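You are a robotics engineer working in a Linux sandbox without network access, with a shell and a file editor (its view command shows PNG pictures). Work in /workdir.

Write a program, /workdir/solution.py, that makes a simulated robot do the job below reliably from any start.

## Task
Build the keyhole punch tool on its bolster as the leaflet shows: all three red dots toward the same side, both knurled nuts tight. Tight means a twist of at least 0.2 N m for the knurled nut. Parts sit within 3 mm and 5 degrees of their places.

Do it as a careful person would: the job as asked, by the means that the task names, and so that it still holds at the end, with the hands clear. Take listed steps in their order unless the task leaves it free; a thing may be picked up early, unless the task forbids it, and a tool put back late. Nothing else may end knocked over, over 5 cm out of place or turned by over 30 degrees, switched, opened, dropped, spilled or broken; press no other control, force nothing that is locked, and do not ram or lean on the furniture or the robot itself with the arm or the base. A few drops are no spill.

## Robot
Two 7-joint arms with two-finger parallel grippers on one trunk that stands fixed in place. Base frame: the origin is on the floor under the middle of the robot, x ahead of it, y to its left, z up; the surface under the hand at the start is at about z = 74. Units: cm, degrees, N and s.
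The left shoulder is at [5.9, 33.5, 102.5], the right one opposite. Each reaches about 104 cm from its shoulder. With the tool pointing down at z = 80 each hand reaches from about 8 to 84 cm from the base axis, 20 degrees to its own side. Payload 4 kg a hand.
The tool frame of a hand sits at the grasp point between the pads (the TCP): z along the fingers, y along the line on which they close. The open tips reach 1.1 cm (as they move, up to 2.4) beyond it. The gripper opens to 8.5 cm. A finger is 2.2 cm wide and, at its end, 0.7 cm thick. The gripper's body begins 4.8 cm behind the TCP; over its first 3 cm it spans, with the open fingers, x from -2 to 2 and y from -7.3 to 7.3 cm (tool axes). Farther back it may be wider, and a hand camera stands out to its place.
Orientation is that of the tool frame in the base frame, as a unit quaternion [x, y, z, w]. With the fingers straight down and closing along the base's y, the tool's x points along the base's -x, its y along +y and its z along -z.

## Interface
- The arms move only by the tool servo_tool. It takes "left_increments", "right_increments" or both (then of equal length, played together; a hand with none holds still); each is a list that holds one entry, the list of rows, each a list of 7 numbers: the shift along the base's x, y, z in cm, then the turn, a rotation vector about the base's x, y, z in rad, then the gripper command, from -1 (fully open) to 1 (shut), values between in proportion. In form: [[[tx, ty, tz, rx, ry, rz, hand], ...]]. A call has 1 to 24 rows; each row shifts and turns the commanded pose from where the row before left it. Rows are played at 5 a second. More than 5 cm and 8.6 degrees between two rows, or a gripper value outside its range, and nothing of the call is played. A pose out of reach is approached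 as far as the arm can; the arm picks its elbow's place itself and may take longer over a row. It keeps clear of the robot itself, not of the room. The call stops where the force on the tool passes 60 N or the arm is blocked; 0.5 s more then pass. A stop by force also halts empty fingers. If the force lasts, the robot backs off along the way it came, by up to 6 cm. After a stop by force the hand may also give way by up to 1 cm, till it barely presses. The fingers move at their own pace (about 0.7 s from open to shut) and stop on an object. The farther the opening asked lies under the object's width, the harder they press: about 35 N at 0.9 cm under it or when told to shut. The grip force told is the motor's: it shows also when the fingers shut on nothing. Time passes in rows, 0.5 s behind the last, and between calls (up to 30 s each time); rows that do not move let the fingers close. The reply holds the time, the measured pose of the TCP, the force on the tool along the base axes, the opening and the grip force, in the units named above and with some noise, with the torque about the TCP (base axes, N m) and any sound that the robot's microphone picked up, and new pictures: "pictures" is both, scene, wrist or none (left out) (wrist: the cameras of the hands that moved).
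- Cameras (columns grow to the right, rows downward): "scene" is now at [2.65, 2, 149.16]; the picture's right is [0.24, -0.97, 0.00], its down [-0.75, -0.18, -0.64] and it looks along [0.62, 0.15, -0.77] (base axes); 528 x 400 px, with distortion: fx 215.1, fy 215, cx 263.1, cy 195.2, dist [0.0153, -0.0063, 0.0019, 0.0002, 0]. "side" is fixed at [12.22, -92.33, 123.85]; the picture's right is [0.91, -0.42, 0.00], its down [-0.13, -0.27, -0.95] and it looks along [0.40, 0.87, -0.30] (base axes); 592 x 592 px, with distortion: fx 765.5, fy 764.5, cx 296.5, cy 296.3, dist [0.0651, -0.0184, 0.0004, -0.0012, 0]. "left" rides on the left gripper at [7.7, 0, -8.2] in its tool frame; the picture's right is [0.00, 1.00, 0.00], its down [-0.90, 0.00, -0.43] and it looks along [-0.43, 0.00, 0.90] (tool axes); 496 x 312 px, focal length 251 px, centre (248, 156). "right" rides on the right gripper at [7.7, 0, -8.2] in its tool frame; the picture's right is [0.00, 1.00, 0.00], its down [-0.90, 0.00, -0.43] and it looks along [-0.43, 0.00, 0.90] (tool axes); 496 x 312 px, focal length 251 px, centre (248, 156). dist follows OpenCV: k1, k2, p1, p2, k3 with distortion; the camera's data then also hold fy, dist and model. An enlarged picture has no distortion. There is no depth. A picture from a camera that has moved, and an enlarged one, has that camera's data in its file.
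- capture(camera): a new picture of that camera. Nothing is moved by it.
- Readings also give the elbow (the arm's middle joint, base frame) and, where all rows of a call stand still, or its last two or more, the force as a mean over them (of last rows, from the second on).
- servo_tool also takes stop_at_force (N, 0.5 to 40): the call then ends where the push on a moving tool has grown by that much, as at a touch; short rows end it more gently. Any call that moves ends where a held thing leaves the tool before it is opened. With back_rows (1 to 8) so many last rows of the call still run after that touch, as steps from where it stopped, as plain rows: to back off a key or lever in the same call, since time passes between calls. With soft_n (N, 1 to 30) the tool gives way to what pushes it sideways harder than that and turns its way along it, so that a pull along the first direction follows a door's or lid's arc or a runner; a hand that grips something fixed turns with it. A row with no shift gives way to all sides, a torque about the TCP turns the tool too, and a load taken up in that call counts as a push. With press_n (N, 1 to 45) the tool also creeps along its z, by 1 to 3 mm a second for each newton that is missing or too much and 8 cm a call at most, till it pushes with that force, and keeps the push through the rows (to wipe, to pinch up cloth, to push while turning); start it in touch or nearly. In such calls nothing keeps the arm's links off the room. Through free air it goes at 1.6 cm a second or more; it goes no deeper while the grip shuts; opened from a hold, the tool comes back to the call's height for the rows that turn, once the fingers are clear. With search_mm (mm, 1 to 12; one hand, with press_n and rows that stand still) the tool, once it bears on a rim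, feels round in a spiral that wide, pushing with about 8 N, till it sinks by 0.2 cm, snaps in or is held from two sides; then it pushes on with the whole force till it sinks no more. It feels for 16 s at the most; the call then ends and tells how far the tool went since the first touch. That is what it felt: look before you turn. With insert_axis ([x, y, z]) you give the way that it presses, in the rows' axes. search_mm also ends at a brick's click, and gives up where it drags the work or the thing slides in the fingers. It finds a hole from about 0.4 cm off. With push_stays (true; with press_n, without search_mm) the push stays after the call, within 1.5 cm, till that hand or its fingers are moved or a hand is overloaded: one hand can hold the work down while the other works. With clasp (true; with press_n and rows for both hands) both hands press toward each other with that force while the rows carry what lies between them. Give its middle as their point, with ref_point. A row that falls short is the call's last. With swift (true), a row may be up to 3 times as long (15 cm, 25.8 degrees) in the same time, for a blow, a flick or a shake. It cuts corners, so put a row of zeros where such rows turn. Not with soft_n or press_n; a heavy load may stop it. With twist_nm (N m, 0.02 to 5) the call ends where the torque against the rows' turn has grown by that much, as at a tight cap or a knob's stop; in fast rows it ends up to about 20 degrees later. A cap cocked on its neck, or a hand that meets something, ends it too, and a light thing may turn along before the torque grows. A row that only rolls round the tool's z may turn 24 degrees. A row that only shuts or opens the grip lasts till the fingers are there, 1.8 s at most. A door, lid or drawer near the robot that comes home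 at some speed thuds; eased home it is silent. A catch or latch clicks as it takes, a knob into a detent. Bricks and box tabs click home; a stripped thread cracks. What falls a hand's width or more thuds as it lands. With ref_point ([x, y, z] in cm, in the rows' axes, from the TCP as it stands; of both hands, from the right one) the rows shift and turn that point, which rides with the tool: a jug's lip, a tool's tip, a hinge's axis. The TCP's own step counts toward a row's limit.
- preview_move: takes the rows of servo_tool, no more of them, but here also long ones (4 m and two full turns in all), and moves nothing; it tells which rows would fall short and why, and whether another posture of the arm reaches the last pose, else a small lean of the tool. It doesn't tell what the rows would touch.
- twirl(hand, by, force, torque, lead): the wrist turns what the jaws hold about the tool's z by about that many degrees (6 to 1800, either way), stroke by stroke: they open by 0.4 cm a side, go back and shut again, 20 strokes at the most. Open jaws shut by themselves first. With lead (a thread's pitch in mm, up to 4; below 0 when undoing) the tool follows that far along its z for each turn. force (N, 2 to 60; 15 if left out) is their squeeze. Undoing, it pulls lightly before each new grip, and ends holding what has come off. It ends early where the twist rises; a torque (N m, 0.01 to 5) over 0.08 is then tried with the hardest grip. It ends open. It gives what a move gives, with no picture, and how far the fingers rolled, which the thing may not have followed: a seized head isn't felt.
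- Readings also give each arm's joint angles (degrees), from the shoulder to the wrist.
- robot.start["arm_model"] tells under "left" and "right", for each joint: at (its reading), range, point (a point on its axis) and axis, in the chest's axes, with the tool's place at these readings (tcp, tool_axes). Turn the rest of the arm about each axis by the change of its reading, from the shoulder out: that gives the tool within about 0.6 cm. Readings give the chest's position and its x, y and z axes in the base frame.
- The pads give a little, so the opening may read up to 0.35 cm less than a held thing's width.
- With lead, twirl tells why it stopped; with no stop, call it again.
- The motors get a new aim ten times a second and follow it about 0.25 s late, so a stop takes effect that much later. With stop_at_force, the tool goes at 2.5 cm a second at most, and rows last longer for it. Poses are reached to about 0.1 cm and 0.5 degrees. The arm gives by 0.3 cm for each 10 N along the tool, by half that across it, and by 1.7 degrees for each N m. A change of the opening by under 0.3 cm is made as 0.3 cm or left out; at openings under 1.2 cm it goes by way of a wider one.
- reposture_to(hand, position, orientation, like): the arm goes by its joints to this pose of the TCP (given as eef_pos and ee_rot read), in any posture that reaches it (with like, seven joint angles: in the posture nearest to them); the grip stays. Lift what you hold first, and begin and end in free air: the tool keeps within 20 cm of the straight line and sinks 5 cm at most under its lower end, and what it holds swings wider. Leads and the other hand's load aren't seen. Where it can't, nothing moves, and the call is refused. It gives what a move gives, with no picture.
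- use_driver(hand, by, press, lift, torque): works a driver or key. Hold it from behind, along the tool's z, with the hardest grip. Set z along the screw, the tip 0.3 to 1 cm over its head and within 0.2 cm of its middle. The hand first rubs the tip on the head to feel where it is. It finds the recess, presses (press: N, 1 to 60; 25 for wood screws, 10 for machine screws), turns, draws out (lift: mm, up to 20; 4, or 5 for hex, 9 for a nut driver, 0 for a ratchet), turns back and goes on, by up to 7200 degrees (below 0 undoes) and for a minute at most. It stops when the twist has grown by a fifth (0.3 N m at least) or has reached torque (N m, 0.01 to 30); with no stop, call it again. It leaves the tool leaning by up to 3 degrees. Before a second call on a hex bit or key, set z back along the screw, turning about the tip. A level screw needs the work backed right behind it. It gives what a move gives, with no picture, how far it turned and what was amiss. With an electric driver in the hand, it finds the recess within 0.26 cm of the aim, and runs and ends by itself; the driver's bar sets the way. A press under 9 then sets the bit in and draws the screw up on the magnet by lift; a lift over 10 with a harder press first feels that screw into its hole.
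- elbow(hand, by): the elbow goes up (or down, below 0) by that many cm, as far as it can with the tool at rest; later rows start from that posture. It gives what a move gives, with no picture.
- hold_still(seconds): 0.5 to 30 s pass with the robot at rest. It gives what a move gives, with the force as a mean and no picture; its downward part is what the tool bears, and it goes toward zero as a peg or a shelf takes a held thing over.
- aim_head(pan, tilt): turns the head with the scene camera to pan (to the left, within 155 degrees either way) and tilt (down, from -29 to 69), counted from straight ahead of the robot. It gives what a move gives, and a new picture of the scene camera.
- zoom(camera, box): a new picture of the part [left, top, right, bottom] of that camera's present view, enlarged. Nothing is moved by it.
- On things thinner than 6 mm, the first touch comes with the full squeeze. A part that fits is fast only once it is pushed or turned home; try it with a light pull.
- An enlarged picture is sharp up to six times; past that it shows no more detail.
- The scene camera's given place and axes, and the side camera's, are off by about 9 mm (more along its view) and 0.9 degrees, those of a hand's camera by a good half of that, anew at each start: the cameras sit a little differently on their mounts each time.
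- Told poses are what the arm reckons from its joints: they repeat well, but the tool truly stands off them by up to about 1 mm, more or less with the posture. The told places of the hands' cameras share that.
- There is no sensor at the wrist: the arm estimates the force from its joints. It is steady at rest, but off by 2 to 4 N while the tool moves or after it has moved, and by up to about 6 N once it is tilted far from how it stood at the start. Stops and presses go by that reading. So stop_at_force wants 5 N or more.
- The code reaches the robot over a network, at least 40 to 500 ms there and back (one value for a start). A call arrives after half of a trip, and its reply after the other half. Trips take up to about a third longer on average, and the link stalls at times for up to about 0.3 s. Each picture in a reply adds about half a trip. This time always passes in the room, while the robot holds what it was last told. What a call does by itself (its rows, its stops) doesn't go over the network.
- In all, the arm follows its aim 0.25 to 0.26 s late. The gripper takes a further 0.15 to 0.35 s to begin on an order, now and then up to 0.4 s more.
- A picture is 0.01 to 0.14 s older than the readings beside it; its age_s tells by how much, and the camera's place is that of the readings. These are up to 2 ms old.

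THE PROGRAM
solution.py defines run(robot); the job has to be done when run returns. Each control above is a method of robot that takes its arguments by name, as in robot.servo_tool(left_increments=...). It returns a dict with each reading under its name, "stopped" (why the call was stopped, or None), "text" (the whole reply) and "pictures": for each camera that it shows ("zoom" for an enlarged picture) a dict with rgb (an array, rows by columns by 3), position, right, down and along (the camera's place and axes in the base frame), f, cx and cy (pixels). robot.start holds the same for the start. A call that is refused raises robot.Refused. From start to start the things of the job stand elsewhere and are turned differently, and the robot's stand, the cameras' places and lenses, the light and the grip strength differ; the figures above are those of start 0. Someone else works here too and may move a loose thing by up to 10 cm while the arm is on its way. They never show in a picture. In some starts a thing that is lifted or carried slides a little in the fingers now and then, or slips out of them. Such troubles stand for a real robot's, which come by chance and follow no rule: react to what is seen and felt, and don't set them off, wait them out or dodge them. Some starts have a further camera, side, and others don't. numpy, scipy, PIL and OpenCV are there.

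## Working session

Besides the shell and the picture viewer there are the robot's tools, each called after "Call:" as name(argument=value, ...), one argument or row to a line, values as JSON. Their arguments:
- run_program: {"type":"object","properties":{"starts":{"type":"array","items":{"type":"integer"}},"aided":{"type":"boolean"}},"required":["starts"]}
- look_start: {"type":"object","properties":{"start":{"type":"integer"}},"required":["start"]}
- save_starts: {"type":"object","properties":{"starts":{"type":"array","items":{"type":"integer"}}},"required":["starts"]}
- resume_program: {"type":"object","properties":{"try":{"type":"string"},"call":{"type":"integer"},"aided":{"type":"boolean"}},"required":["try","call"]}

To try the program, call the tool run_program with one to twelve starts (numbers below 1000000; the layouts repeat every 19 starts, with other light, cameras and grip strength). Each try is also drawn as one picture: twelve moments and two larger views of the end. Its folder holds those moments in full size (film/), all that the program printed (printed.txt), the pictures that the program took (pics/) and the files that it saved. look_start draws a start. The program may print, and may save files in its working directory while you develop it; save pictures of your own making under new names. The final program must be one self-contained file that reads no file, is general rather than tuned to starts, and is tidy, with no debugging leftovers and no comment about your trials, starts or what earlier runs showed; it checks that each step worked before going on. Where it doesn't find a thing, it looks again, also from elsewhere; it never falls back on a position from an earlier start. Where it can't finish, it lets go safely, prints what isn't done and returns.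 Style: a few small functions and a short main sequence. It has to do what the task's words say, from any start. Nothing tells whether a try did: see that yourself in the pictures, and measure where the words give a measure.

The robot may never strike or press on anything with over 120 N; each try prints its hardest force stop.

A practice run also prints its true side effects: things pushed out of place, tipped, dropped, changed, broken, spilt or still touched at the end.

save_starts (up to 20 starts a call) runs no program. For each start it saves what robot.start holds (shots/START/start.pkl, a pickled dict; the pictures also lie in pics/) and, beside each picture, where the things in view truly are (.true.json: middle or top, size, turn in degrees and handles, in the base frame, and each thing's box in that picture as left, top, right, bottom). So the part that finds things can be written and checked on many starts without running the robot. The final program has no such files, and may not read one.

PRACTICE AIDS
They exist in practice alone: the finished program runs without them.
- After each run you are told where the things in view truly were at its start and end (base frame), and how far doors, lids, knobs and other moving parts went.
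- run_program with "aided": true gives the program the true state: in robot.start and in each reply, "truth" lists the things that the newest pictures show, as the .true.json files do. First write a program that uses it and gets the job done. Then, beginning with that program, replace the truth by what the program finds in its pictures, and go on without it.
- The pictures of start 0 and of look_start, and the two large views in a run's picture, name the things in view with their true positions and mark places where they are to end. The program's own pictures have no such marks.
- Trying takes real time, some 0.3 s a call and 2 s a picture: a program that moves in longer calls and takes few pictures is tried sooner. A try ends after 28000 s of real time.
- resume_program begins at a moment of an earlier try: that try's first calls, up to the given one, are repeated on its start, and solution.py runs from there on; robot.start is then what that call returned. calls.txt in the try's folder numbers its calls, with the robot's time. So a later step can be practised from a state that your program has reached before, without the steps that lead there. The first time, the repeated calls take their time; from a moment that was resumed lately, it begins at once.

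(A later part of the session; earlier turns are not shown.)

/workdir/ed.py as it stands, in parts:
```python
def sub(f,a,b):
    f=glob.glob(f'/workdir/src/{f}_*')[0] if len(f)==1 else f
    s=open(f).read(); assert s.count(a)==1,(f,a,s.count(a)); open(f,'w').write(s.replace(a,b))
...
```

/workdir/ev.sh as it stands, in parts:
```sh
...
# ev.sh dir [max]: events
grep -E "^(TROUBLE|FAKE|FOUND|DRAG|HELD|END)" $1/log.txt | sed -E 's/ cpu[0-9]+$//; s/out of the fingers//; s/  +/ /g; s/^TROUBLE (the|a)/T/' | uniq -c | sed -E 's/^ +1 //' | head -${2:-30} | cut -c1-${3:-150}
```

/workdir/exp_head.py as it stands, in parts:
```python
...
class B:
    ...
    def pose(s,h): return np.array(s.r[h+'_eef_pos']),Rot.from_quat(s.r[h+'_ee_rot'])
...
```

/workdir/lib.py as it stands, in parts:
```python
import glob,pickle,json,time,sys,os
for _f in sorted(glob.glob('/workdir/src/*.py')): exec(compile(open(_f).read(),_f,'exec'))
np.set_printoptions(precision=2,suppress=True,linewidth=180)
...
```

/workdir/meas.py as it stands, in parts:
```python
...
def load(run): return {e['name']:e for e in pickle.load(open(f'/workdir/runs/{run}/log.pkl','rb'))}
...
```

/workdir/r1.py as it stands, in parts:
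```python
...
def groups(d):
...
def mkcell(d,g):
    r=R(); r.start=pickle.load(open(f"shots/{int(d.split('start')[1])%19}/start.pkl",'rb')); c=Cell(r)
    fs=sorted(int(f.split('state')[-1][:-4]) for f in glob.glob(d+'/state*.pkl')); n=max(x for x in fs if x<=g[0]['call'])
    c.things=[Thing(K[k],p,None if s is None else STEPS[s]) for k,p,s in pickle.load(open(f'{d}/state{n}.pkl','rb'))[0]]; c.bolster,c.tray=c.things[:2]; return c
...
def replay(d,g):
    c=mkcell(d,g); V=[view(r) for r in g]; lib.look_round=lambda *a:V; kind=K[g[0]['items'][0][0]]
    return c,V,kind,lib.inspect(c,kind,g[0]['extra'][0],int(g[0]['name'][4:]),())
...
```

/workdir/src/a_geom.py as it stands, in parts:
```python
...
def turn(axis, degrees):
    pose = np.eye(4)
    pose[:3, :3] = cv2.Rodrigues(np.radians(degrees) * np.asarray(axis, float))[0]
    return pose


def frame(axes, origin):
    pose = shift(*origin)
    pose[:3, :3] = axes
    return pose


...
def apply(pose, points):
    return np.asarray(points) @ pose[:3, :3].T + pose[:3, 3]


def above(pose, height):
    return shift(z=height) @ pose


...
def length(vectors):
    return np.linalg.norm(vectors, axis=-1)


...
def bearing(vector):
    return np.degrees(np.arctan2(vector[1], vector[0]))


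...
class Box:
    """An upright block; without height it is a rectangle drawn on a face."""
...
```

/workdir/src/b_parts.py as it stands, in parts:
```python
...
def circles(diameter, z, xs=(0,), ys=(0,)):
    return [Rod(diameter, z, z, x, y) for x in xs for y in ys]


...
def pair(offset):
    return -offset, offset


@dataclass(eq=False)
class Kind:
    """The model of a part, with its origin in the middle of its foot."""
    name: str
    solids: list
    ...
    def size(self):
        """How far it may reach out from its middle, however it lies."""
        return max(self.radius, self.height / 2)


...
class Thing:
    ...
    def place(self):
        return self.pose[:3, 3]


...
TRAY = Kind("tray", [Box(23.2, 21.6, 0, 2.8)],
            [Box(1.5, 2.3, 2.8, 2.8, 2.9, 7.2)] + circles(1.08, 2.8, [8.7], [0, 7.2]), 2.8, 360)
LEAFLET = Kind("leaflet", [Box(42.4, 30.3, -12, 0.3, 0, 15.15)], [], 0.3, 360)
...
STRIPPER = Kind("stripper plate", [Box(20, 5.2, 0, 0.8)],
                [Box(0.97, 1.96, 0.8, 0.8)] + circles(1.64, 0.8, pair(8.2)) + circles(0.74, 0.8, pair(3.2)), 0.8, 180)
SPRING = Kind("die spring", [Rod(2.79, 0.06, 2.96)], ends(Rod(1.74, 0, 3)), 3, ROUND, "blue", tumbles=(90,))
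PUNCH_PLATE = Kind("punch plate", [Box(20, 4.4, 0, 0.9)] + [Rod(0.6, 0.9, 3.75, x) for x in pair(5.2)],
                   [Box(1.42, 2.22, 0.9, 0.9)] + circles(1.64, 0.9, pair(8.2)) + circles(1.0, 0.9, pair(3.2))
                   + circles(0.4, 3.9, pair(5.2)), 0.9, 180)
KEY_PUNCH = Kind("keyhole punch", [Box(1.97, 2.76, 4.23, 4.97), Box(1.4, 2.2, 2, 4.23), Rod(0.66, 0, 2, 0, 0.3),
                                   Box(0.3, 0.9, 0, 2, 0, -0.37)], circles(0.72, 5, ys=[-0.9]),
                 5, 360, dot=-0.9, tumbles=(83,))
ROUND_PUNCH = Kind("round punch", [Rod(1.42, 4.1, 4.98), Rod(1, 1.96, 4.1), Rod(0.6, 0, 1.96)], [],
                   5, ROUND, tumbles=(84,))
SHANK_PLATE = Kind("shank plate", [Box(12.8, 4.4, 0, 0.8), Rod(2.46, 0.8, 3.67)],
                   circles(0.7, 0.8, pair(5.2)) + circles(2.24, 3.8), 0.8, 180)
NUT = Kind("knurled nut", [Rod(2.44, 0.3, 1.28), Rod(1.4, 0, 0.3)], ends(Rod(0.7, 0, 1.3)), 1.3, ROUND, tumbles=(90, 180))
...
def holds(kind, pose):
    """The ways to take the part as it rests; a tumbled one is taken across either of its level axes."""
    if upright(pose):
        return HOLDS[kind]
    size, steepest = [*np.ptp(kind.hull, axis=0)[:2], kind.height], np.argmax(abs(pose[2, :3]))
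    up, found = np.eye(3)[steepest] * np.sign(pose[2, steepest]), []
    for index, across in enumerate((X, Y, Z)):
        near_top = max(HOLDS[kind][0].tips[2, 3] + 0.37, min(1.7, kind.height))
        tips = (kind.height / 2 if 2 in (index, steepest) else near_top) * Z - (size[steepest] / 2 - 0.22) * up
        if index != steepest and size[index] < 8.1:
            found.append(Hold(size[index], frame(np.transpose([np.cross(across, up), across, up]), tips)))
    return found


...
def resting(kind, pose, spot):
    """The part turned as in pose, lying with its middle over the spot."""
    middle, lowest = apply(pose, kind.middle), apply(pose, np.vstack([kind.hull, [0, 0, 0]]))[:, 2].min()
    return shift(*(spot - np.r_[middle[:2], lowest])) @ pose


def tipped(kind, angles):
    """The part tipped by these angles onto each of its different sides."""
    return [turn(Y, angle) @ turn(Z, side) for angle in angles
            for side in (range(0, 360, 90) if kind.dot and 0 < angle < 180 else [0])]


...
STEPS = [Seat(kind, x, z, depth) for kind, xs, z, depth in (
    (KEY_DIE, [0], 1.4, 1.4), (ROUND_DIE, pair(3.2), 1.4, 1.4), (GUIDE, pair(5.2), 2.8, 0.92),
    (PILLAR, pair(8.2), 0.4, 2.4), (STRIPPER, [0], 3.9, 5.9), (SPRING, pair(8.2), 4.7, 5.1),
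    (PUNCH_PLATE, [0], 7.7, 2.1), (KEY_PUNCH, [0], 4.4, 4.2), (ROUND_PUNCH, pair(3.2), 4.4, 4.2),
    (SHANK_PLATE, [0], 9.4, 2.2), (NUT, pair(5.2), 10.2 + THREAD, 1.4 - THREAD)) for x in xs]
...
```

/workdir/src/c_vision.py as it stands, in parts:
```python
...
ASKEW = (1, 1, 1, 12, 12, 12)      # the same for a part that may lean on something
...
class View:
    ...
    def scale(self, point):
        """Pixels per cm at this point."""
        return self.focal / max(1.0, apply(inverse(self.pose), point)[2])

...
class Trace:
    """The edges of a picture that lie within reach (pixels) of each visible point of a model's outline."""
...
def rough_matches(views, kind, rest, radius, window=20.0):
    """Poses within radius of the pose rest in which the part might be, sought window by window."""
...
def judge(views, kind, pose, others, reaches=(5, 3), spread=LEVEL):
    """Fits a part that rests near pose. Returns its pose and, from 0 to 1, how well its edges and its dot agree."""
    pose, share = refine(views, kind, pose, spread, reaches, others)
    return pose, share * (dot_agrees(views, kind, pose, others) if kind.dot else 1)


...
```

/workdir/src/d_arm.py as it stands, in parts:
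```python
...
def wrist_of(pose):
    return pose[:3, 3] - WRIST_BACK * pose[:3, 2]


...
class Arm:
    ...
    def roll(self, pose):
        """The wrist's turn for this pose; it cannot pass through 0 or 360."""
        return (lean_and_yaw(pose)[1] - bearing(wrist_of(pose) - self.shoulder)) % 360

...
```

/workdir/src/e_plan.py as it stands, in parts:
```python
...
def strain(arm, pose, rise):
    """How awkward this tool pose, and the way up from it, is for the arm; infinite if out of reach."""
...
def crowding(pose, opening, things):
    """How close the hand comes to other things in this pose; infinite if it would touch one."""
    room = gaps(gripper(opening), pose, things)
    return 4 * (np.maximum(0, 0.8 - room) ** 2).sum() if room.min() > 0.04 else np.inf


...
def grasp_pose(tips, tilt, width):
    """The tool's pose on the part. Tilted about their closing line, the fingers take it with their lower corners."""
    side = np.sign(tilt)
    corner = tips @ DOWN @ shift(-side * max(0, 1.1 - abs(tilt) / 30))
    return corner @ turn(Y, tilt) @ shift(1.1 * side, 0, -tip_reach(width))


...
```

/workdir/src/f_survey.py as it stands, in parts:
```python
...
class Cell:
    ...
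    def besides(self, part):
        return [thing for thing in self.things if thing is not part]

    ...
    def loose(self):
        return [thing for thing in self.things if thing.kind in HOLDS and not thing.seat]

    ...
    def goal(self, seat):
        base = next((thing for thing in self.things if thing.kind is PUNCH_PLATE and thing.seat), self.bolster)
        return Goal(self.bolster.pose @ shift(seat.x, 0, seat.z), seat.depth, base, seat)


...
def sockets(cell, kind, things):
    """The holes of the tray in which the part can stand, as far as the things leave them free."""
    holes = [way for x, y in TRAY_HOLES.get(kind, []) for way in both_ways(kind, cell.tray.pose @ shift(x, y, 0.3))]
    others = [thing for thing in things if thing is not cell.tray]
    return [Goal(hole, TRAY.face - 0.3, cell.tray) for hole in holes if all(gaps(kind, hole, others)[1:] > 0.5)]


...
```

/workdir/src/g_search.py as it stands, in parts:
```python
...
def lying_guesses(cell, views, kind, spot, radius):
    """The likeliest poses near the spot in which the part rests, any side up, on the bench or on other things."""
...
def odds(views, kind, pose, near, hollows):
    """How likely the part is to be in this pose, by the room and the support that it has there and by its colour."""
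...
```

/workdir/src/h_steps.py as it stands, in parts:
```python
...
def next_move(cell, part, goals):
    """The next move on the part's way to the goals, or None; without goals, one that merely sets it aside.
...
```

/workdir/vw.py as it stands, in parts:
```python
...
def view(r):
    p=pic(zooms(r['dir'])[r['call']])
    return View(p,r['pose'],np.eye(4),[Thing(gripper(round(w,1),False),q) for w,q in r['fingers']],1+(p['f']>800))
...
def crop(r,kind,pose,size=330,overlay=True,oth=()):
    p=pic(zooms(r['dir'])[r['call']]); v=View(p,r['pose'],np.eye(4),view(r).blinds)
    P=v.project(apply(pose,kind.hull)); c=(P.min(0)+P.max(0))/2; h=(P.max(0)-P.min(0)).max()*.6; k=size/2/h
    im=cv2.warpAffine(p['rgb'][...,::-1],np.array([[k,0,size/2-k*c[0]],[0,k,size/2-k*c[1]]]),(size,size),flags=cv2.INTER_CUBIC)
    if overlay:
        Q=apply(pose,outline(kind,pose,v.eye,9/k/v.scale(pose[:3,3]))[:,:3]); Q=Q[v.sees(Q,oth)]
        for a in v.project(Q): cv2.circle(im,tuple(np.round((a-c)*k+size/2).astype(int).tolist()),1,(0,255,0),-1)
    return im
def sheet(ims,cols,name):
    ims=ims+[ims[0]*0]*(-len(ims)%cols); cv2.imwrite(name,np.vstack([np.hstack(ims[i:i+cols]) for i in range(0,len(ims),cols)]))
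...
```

View /tmp/m.jpg

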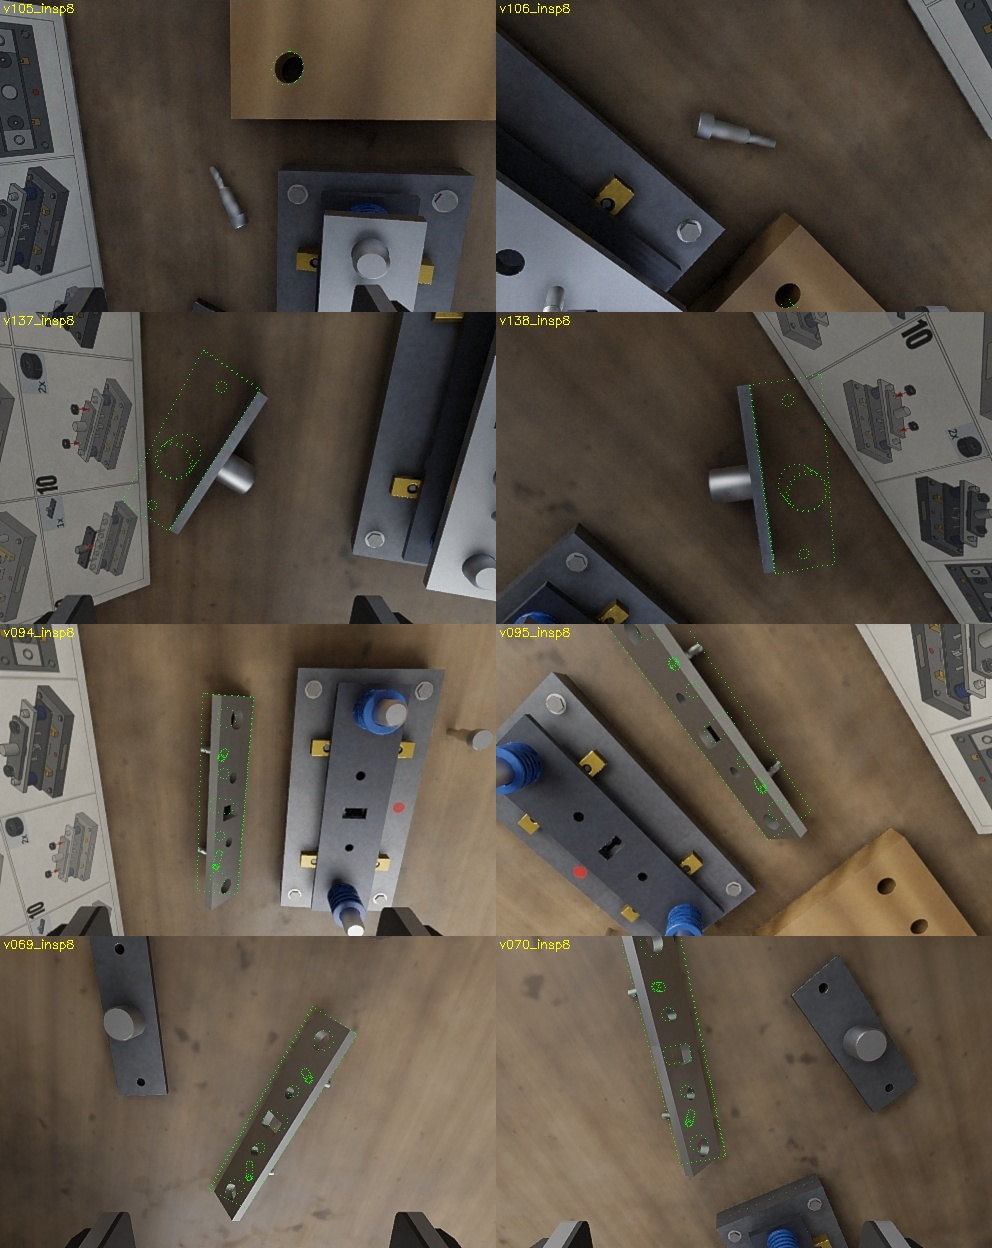

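```bash
cd /workdir; export OMP_NUM_THREADS=1; cat lib.py; cat > /tmp/a.py <<'E'
import sys; sys.path.insert(0,'/workdir')
from r1 import *
d='runs/017_start0'
g=[g for g,T in groups(d) if g[0]['n']==105][0]
c,V,kind,F=replay(d,g)
for p,s in F[:3]: print(apply(p,kind.middle).round(1),p[:3,2].round(2),round(s,2))
near=c.near(g[0]['extra'][0],15)
for v in V:
    print('scale',v.scale(np.array([77.8,6.1,74.6])),v.grain)
    for p in rough_matches([v],kind,resting(kind,tipped(kind,[84])[0],[77.5,4.2,74]),8,4):
        m=apply(p,kind.middle)
        if length(m[:2]-[77.8,6.1])<3: print(m.round(1),p[:3,2].round(2),judge([v],kind,p,near,(6,),ASKEW)[1], judge(V,kind,p,near,(12,6,3))[1])
best=[]
for yaw in range(0,360,10):
    p=resting(kind,turn(Z,yaw)@tipped(kind,[84])[0],[77.8,6.1,74]); q,s=judge(V,kind,p,near,(12,6,3)); best.append((s,yaw,apply(q,kind.middle).round(1),[round(judge([v],kind,q,near,(6,),ASKEW)[1],2) for v in V],odds(V,kind,q,near,[])))
print(sorted(best,key=lambda b:-b[0])[:2])
G=lying_guesses(c,V,kind,g[0]['extra'][0],8)[1::3]
for p in G: print(apply(p,kind.middle).round(1),p[2,2].round(2),[round(judge([v],kind,p,near,(6,),ASKEW)[1],2) for v in V])
E
python3 /tmp/a.py
```

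```text
import glob,pickle,json,time,sys,os
for _f in sorted(glob.glob('/workdir/src/*.py')): exec(compile(open(_f).read(),_f,'exec'))
np.set_printoptions(precision=2,suppress=True,linewidth=180)
def told(p):
    A=np.array([p['right'],p['down'],p['along']]).T; u,_,v=np.linalg.svd(A); return frame(u@v,p['position'])
def pic(path):
    p=json.load(open(path[:-4]+'.json')); p['rgb']=cv2.imread(path)[...,::-1].copy(); return p
def rgb(v): return (np.clip(cv2.cvtColor(v.lab/np.float32([1,1.5,1.5]),cv2.COLOR_Lab2BGR),0,1)*255).astype(np.uint8)
def draw(v,items,k=2,others=()):
    im=cv2.resize(rgb(v),None,fx=k,fy=k)
    for kind,pose in items:
        P=apply(pose,outline(kind,pose,v.eye,3/v.scale(pose[:3,3]))[:,:3]); P=P[v.sees(P,others)]
        for a in v.project(P): cv2.circle(im,tuple(np.round((a+.5)*k-.5).astype(int).tolist()),0 if k<2 else 1,(0,255,0),-1)
    return im
def log(*a): pass
def snap(*a): pass
def truth_of(k): return ''
[72.5 -2.4 78.9] [-0.04  0.11  0.99] 0.65
[72.5 -2.1 79.3] [-0.04 -0.02  1.  ] 0.59
[72.5 -2.2 79.3] [-0.  0.  1.] 0.53
scale 13.11176349195978 0.53446376
[78.8  3.7 74.6] [ 0.13 -0.99  0.1 ] 0.1775381731035582 0.10998266871289016
[77.5  7.2 74.6] [-0.52  0.85  0.1 ] 0.3306840657321892 0.28114824741281685
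[77.8  6.2 74.6] [-0.64  0.76  0.1 ] 0.33077474059802225 0.36255919801353226
[78.3  5.1 74.6] [ 0.28 -0.95  0.1 ] 0.23477037077918375 0.1850493459347102
[78.1  7.5 74.6] [-0.52  0.85  0.1 ] 0.2491660661681841 0.17968810558065523
scale 17.456291905106028 0.51681423
[79.5  3.7 74.6] [ 0.55 -0.83  0.1 ] 0.16752221126159636 0.15582617749330616
[77.9  6.2 74.6] [-0.52  0.85  0.1 ] 0.42769065668924305 0.3654724984648649
[77.6  8.5 74.6] [-0.52 -0.85  0.1 ] 0.1817736984584867 0.13670289726661305
[78.   7.8 74.6] [-0.31  0.94  0.1 ] 0.13533069201816342 0.1546639930577559
[79.6  7.3 74.6] [-0.64 -0.76  0.1 ] 0.17236065133245437 0.13476126321986062
[(np.float64(0.3642528119639279), 120, array([78. ,  6.2, 74.6]), [np.float64(0.32), np.float64(0.43)], 1.2), (np.float64(0.3637590843210118), 110, array([78. ,  6.3, 74.6]), [np.float64(0.32), np.float64(0.44)], 1.2)]
[84.5 -2.9 83.2] 0.1 [np.float64(0.45), np.float64(0.08)]
[84.9 -3.7 84.6] 0.71 [np.float64(0.47), 0.0]
[73.5 -1.6 78.8] 0.71 [np.float64(0.11), np.float64(0.47)]
[73.3  9.9 76. ] 0.71 [np.float64(0.48), np.float64(0.2)]
[74.4 -0.2 74.6] 0.1 [np.float64(0.17), np.float64(0.48)]
[72.  4. 76.] 0.71 [np.float64(0.18), np.float64(0.51)]
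[72.6  5.9 76.5] 1.0 [np.float64(0.21), np.float64(0.52)]
[72.8 -1.  76. ] 0.71 [np.float64(0.52), np.float64(0.27)]
[73.2 -2.7 79.3] 0.1 [np.float64(0.04), np.float64(0.53)]
[72.9 -0.2 80.7] 0.71 [np.float64(0.12), np.float64(0.59)]
[73.1 -1.6 78.8] 0.71 [np.float64(0.1), np.float64(0.66)]
[76.4 -3.6 74.6] 0.1 [0.0, np.float64(0.71)]
[72.  -1.9 81.2] 1.0 [np.float64(0.8), 0.0]
[72.3 -2.1 79.3] 1.0 [np.float64(0.91), 0.0]
```

```bash
cd /workdir; export OMP_NUM_THREADS=1; cat > /tmp/a.py <<'E'
import sys; sys.path.insert(0,'/workdir')
from r1 import *
d='runs/017_start0'
g=[g for g,T in groups(d) if g[0]['n']==105][0]
c=mkcell(d,g); V=[view(r) for r in g]; kind=ROUND_PUNCH
near=c.near(g[0]['extra'][0],15)
p=resting(kind,turn(Z,120)@tipped(kind,[84])[0],[77.8,6.1,74]); q,s=judge(V,kind,p,near,(12,6,3)); print(s)
sheet([crop(r,kind,q,400,o) for r in g for o in (0,1)],4,'/tmp/m.png')
for v in V:
    t=Trace(v,v.pose,kind,q,near,3); print(len(t.points),t.in_frame,np.percentile(t.strength.max(1),[10,30,50,70,90]))
E
python3 /tmp/a.py
```

```text
0.3642528119639279
87 87 [ 0.    0.    6.6  12.44 17.56]
98 98 [ 0.53  2.56  8.07 11.12 16.76]
```

View /tmp/m.png

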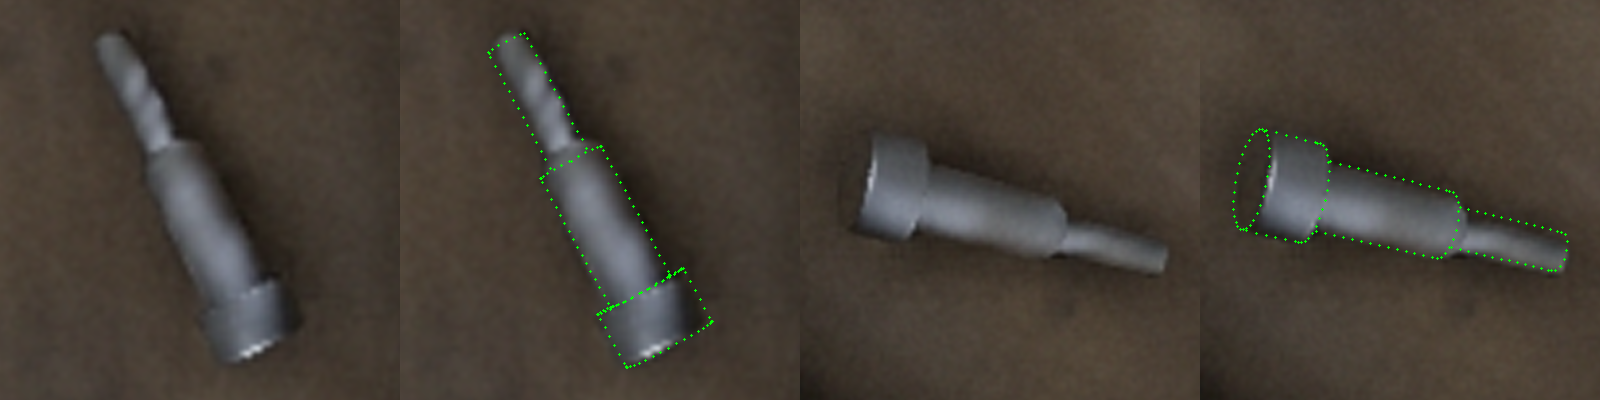

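```bash
cd /workdir; for d in runs/016_* runs/017_*; do echo -n "${d#runs/}:$(grep -c '^=====' $d/log.txt)/$(( $(grep -c '^TROUBLE.*slipped' $d/log.txt) - $(grep -c '^FAKE' $d/log.txt) ))/$(grep -c 'not where it was' $d/log.txt) "; done; echo; cat runs/01[67]_*/log.txt | grep ^TROUBLE | sed -E 's/ cpu[0-9]+//' | sort | uniq -c | sort -rn | grep -v slipped; cat s9.py
```

```text
016_start10:17/1/0 016_start11:26/0/0 016_start12:17/0/0 016_start14:24/2/0 016_start15:28/1/1 016_start18:10/0/0 016_start2:9/0/0 016_start3:27/0/0 016_start5:1/0/0 016_start6:24/0/0 017_start0:18/0/1 017_start1:23/0/2 017_start13:6/0/1 017_start16:27/3/0 017_start17:13/0/0 017_start18:20/1/1 017_start4:32/1/3 017_start5:24/1/0 017_start7:27/0/0 017_start8:16/1/0 017_start9:13/0/0 
     12 TROUBLE no hand can get at the stock guide
     11 TROUBLE no hand can get at the punch plate
     11 TROUBLE no hand can get at the keyhole punch
     10 TROUBLE the die spring does not go into its place
      9 TROUBLE no hand can get at the guide pillar
      3 TROUBLE a nut could not be screwed down ()
      2 TROUBLE the keyhole die is not where it was seen
      2 TROUBLE the guide pillar is not where it was seen
      2 TROUBLE the fingers missed the round die
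      2 TROUBLE a punch plate is not to be found
      1 TROUBLE the stripper plate is not where it was seen
      1 TROUBLE the stock guide is not where it was seen
      1 TROUBLE the round die is not where it was seen
      1 TROUBLE the knurled nut is not where it was seen
      1 TROUBLE the die spring is not where it was seen
      1 TROUBLE the die spring does not sit in its place
      1 TROUBLE a shank plate is not to be found
      1 TROUBLE a round punch is not to be found
      1 TROUBLE a keyhole die is not to be found
      1 TROUBLE a guide pillar is not to be found
# random drops / moves, planning only
from s8 import *
rng=np.random.default_rng(int(sys.argv[1])); T0=time.time(); n=0
while time.time()-T0<float(sys.argv[2]):
    s=rng.integers(19); c=mk(s); i=rng.integers(len(STEPS)); n+=1; ev.clear(); c.missing=lambda k:0
    if len(c.loose())<len(STEPS) or s==17: continue
    for seat in STEPS[:i]:
        part=[p for p in c.loose() if p.kind is seat.kind][0]; part.pose,part.seat=c.goal(seat).pose,seat
    seat=STEPS[i]; kind=seat.kind; part=[p for p in c.loose() if p.kind is kind][0]
    for p in [p for p in c.loose() if p.kind is kind][1:]: p.seat=STEPS[0]
    a,b=part.place.copy(),c.goal(seat).pose[:3,3]; moved=rng.uniform()<.3; p0=part.pose
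    for _ in range(200):
        if moved:
            part.pose=shift(*rng.uniform(3,10)*turn(Z,rng.uniform(0,360))[:3,0])@p0
            if (gaps(kind,above(part.pose,.6),c.besides(part))>.5).all() and (a[2]<75 or c.tray.kind.solids[0].side_gap(apply(inverse(c.tray.pose),part.place))<-1.5): break
            continue
        W=tipped(kind,(0,*kind.tumbles) if kind not in TRAY_HOLES else kind.tumbles); spot=np.r_[(a+rng.uniform()*(b-a))[:2]+rng.normal(0,4 if kind.tumbles else 2,2),BENCH]
        spot[2]=max([BENCH]+[t.place[2]+t.kind.face for t in c.besides(part) if t.kind.radius>5 and upright(t.pose) and t.kind.solids[0].side_gap(apply(inverse(t.pose),spot))<-.3])
        part.pose=resting(kind,turn(Z,rng.uniform(0,360))@W[rng.integers(len(W))],spot)
        if gaps(kind,part.pose,c.besides(part)).min()>-.02: break
    else: continue
    head=f"{s} {kind.name} {'mv' if moved else 'dr'} {apply(part.pose,kind.middle).round()} b{c.bolster.place[:2].round()} up{part.pose[2,2]:.0f}"; t=time.time(); pickle.dump((s,i,[(t.kind.name,t.pose,t.seat and STEPS.index(t.seat)) for t in c.things],c.things.index(part)),open(f'/tmp/case{sys.argv[1]}_{n}.pkl','wb'))
    try:
        for k in range(9):
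            if seat not in c.free_seats(): break
            advance(c,seat)
        else: raise Stuck('loop')
    except Stuck as e: ev.append(f'STUCK {e}')
    if any('DRAG' in e or 'STUCK' in e for e in ev) or len(ev)>3: print(n,head,' '.join(ev[:4]+ev[4:][-1:]),f't{time.time()-t:.0f}',flush=True)
print(n,'cases')
```

```bash
cd /workdir; export OMP_NUM_THREADS=1; cat > /tmp/a.py <<'E'
import sys; sys.path.insert(0,'/workdir')
from r1 import *
d='runs/017_start9'
g=[g for g,T in groups(d)][-1]
c=mkcell(d,g); kind=KEY_PUNCH; pose=g[0]['items'][0][1]
print(pose, c.tray.place,bearing(c.tray.pose[:3,0]), c.bolster.place)
print([(t.kind.name,t.place.round()) for t in c.loose()])
part=Thing(kind,pose); c.things.append(part)
S=sockets(c,kind,c.besides(part)); print([s.pose[:3,3] for s in S])
t=time.time(); print(next_move(c,part,[c.goal(STEPS[11])]),time.time()-t)
for w in holds(kind,pose): print(w.width,w.tips)
E
python3 /tmp/a.py
```

```text
[[-0.12 -0.18  0.98 44.7 ]
 [ 0.02 -0.98 -0.18 -1.92]
 [ 0.99  0.    0.12 74.45]
 [ 0.    0.    0.    1.  ]] [ 65.9  -22.68  74.  ] -88.42987563230804 [57.94  4.48 74.  ]
[('knurled nut', array([ 59., -32.,  77.])), ('knurled nut', array([ 66., -26.,  77.])), ('shank plate', array([77., 38., 74.])), ('round punch', array([78.,  0., 74.])), ('round punch', array([ 70., -35.,  74.]))]
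[array([ 73.18, -25.38,  74.3 ]), array([ 73.18, -25.38,  74.3 ])]
None 84.76101493835449
2.76 [[ 0.    0.    1.   -0.77]
 [ 0.    1.    0.    0.  ]
 [-1.    0.    0.    4.65]
 [ 0.    0.    0.    1.  ]]
5 [[ 0.    0.    1.   -0.77]
 [ 1.    0.    0.    0.  ]
 [ 0.    1.    0.    2.5 ]
 [ 0.    0.    0.    1.  ]]
```

```bash
cd /workdir; export OMP_NUM_THREADS=1; cat > /tmp/a.py <<'E'
import sys; sys.path.insert(0,'/workdir')
from r1 import *
d='runs/017_start9'
g=[g for g,T in groups(d)][-1]
c=mkcell(d,g); kind=KEY_PUNCH; pose=g[0]['items'][0][1]
part=Thing(kind,pose); c.things.append(part); oth=c.besides(part)
S=sockets(c,kind,oth)+[c.goal(STEPS[11])]
w=holds(kind,pose)[0]
for tilt in (-54,-45,45,54):
  for flip in (0,180):
    gr=grasp_pose(w.tips@turn(Z,flip),tilt,w.width)
    if (S[0].pose@gr)[2,2]>0: continue
    for arm in c.arms:
        print(tilt,flip,arm.side,'pick',round(strain(arm,pose@gr,8),1),round(crowding(pose@gr,3.7,oth),1),end=' | ')
        for s in S:
            p=s.pose@gr; print(wrist_of(p).round(),round(length(wrist_of(above(p,8))-arm.shoulder)),round(arm.roll(p)),round(strain(arm,p,8),1),round(crowding(p,3.7,oth),1),end=' | ')
        print()
E
python3 /tmp/a.py
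```

```text
-54 0 left pick inf inf | [ 74. -45. 105.] 104 321 inf 0.0 | [ 73.  -6. 105.] 78 122 inf 0.0 | [ 58. -15. 109.] 73 313 inf inf | 
-54 0 right pick inf inf | [ 74. -45. 105.] 70 281 inf 0.0 | [ 73.  -6. 105.] 73 69 inf 0.0 | [ 58. -15. 109.] 57 251 3.8 inf | 
-45 0 left pick inf inf | [ 74. -49. 102.] 107 322 inf 0.1 | [ 73.  -2. 102.] 76 120 inf 0.1 | [ 58. -19. 106.] 75 315 inf inf | 
-45 0 right pick 4.0 inf | [ 74. -49. 102.] 70 284 inf 0.1 | [ 73.  -2. 102.] 74 66 inf 0.1 | [ 58. -19. 106.] 55 255 4.7 inf | 
45 180 left pick inf inf | [ 74. -49. 102.] 107 142 inf 0.1 | [ 73.  -2. 102.] 76 300 inf 0.1 | [ 58. -19. 106.] 75 135 inf inf | 
45 180 right pick 4.9 inf | [ 74. -49. 102.] 70 104 inf 0.1 | [ 73.  -2. 102.] 74 246 inf 0.1 | [ 58. -19. 106.] 55 75 5.0 inf | 
54 180 left pick inf inf | [ 74. -45. 105.] 104 141 inf 0.0 | [ 73.  -6. 105.] 78 302 inf 0.0 | [ 58. -15. 109.] 73 133 inf inf | 
54 180 right pick inf inf | [ 74. -45. 105.] 70 101 inf 0.0 | [ 73.  -6. 105.] 73 249 inf 0.0 | [ 58. -15. 109.] 57 71 4.1 inf | 
```

```bash
cd /workdir; cat ed.py; cp -r src src_017; cat > /tmp/e.py <<'E'
import sys; sys.path.insert(0,'/workdir')
from ed import *
sub('b','''[Box(1.5, 2.3, 2.8, 2.8, 2.9, 7.2)] + circles(1.08, 2.8, [8.7], [0, 7.2]), 2.8, 360)''',
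'''[Box(1.5, 2.3, 2.8, 2.8, 2.9, 7.2)] + circles(1.08, 2.8, [8.7], [0, 7.2]), 2.8, 360)''')
sub('b','''circles(0.74, 0.8, pair(3.2)), 0.8, 180)''','''circles(0.74, 0.8, pair(3.2)),
                0.8, 180, tumbles=(90,))''')
sub('b','''+ circles(0.4, 3.9, pair(5.2)), 0.9, 180)''','''+ circles(0.4, 3.9, pair(5.2)), 0.9, 180, tumbles=(90, 123))''')
sub('b','''circles(2.24, 3.8), 0.8, 180)''','''circles(2.24, 3.8), 0.8, 180, tumbles=(90, 109, 180))''')
sub('b','''

@dataclass
class Hold:''','''PLATES = STRIPPER, PUNCH_PLATE, SHANK_PLATE


@dataclass
class Hold:''')
sub('b','''    """The ways to take the part as it rests; a tumbled one is taken across either of its level axes."""''',
'''    """The ways to take the part as it rests: a plate on edge by its faces, other tumbled parts across a level axis."""''')
sub('b','''    for index, across in enumerate((X, Y, Z)):''','''    if kind in PLATES and steepest == 1:
        tips = kind.face / 2 * Z + (size[1] / 2 - 0.8) * up
        return [Hold(kind.face, frame(np.transpose([np.cross(Z, up), Z, up]), tips))]
    for index, across in enumerate((X, Y, Z)):''')
sub('b','''if kind.dot and 0 < angle < 180 else [0])]''','''if kind.dot and 0 < angle < 180 else [90 * (kind in PLATES)])]''')
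E
python3 /tmp/e.py; grep -n "PLATES =" -B2 -A4 src/b_parts.py | cut -c1-80
export OMP_NUM_THREADS=1; cat > /tmp/a.py <<'E'
import sys; sys.path.insert(0,'/workdir')
from r1 import *
ims=[]
for d,n in (('runs/017_start1',137),('runs/017_start8',94),('runs/017_start17',69)):
    g=[g for g,T in groups(d) if g[0]['n']==n][0]
    t=time.time(); c,V,kind,F=replay(d,g); print(time.time()-t)
    for p,s in F[:2]: print(apply(p,kind.middle).round(1),np.degrees(np.arccos(p[2,2])).round(),round(s,2))
    ims+=[crop(r,kind,F[0][0],480,1) for r in g]
sheet(ims,3,'/tmp/m.png')
E
python3 /tmp/a.py
```

```text
def sub(f,a,b):
    f=glob.glob(f'/workdir/src/{f}_*')[0] if len(f)==1 else f
    s=open(f).read(); assert s.count(a)==1,(f,a,s.count(a)); open(f,'w').write(s.replace(a,b))
def cut(f,a,b,new):
    f=glob.glob(f'/workdir/src/{f}_*')[0] if len(f)==1 else f
    s=open(f).read(); i=s.index(a); j=s.index(b,i) if b else len(s); open(f,'w').write(s[:i]+new+s[j:])
import glob
96-                   circles(0.7, 0.8, pair(5.2)) + circles(2.24, 3.8), 0.8, 18
97-NUT = Kind("knurled nut", [Rod(2.44, 0.3, 1.28), Rod(1.4, 0, 0.3)], ends(Rod(
98:PLATES = STRIPPER, PUNCH_PLATE, SHANK_PLATE
99-
100-
101-@dataclass
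102-class Hold:
20.354480743408203
[78.8 10.5 75.7] 107.0 0.67
[78.8 10.5 75.7] 107.0 0.67
20.170034170150757
[70.4 15.5 75.3] 123.0 0.83
[70.4 15.5 75.3] 123.0 0.83
25.50675058364868
[55.7 32.  75.3] 123.0 0.82
[55.7 32.  75.3] 123.0 0.82
```

View /tmp/m.png

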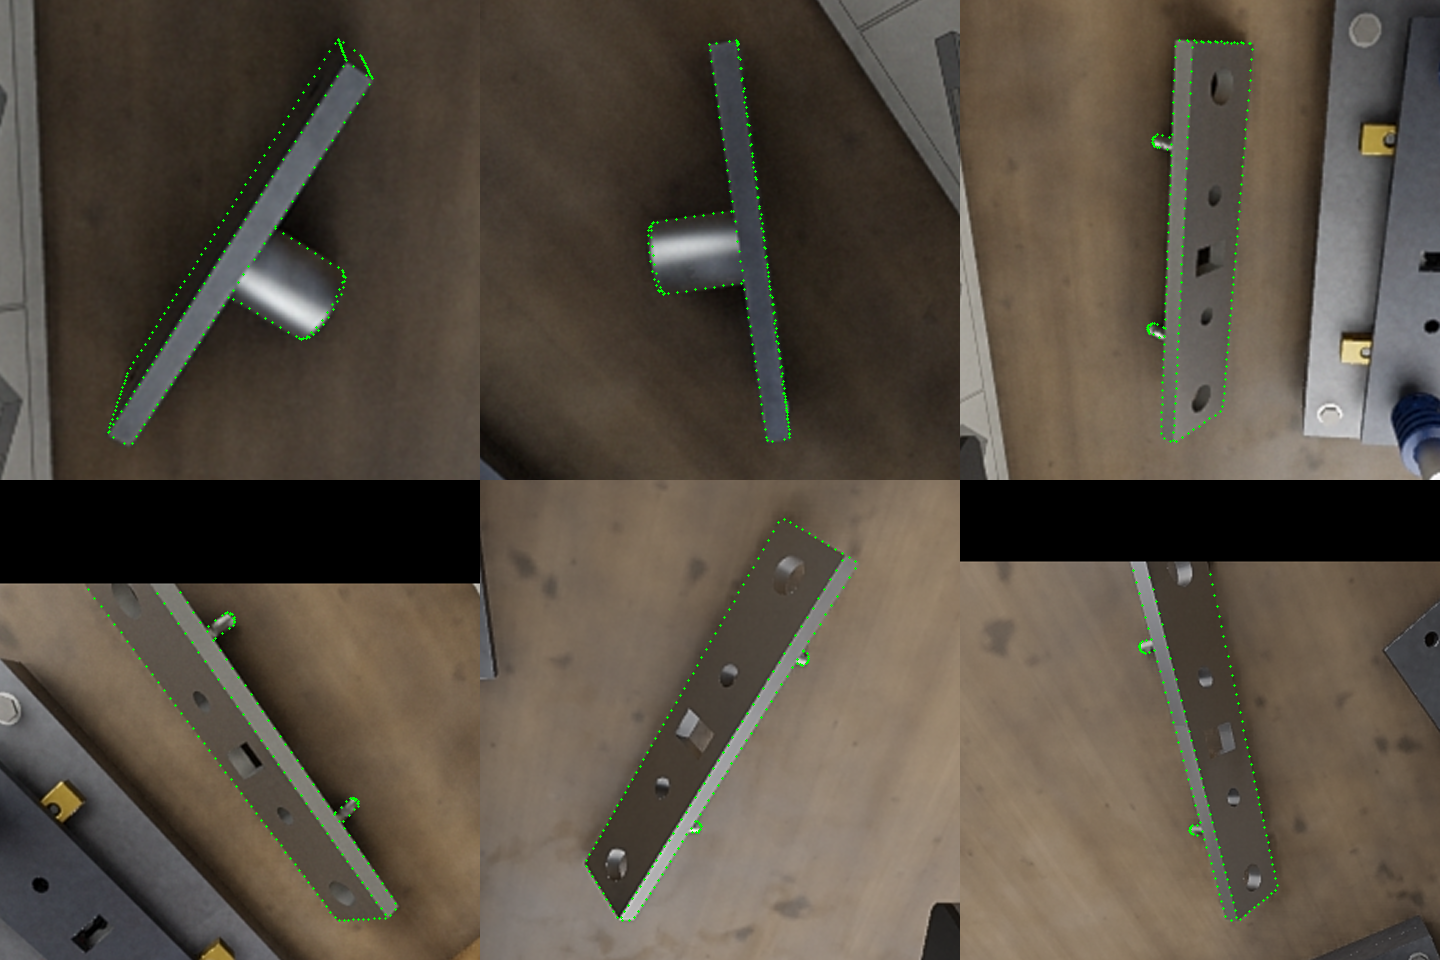

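```bash
cd /workdir; python3 - <<'E'
import json,glob
from collections import defaultdict
D=defaultdict(list)
for s in range(19):
    T={}
    for f in glob.glob(f'shots/{s}/pics/*.true.json'):
        j=json.load(open(f)); j=j if isinstance(j,list) else j.get('things',j)
        for t in j: T[t['name']]=t
    b=T['bolster'] if 'bolster' in T else [t for n,t in T.items() if 'bolster' in n][0]
    for n,t in T.items():
        c=t.get('centre') or t.get('top'); D[n].append((c,t.get('size')))
import numpy as np
for n,v in D.items():
    c=np.array([a for a,b in v])
    if abs(c[:,1]).max()>48 or c[:,2].max()>85: print(n,len(v),c.min(0),c.max(0),v[0][1])
E
```

```text
Traceback (most recent call last):
  File "<stdin>", line 9, in <module>
IndexError: list index out of range
```

View /workdir/shots/9/pics/000_scene.png

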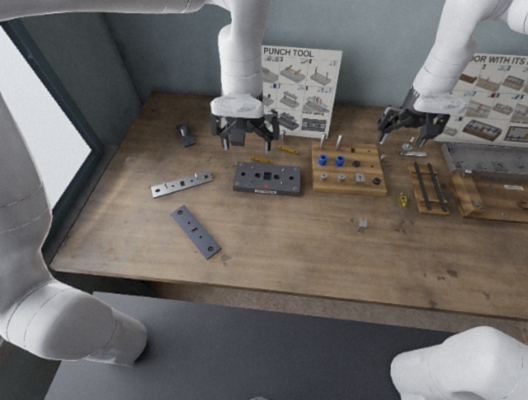

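```bash
cd /workdir; python3 - <<'E'
import json,glob
from collections import defaultdict
D=defaultdict(list)
for s in range(19):
    T={}
    for f in glob.glob(f'shots/{s}/pics/*.true.json'):
        j=json.load(open(f)); j=j if isinstance(j,list) else j.get('things',j)
        for t in j: T[t['name']]=t
    for n,t in T.items():
        c=t.get('centre') or t.get('top'); D[n].append((c,t.get('size')))
import numpy as np
for n,v in D.items():
    c=np.array([a for a,b in v if a])
    if len(c) and (c[:,1].min()<-52 or c[:,2].max()>85): print(n,len(v),c.min(0),c.max(0),v[0][1])
E
```

```text
(no output)
```

```bash
cd /workdir; ls shots/9 shots/9/pics; head -c 400 $(find shots/9 -name '*true*' | head -1); echo; head -5 all_truth.txt | cut -c1-300
```

```text
shots/9:
pics
start.pkl

shots/9/pics:
000_left.json
000_left.png
000_left.true.json
000_right.json
000_right.png
000_right.true.json
000_scene.json
000_scene.png
000_scene.true.json
000_side.json
000_side.png
000_side.true.json
{"time_s": 0.0, "things": [{"name": "keyhole die", "centre": [58.9, -25.7, 77.9], "size": [2.6, 3.4, 2.2], "yaw": -88.0, "tilt": 0, "foot_top_z": [76.8, 79.0], "box": [381, 381, 413, 411]}, {"name": "keyhole punch", "centre": [42.0, -24.9, 76.5], "size": [2.0, 2.8, 5.0], "yaw": 84.0, "tilt": 0, "foot_top_z": [74.0, 79.0], "box": [288, 427, 318, 475]}, {"name": "stripper plate", "centre": [36.4, 24
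== 0 [49.05, 23.55, 100.6] [49.16, -23.25, 104.31] [-0.0, 0.01, 102.48] [13.6, 50.3] ['scene', 'right', 'left', 'side']
   die spring [65.6, -8.2, 78.3] [2.8, 2.8, 3.0] -91.0 0 [76.8, 79.8] 
   die spring [65.7, -2.4, 78.3] [2.8, 2.8, 3.0] -91.0 0 [76.8, 79.8] 
   guide pillar [72.8, -8.4, 79.0] [1.6, 1.6, 9.4] -91.0 0 [74.3, 83.7] 
   guide pillar [72.9, -2.6, 79.0] [1.6, 1.6, 9.4] -91.0 0 [74.3, 83.7] 
```

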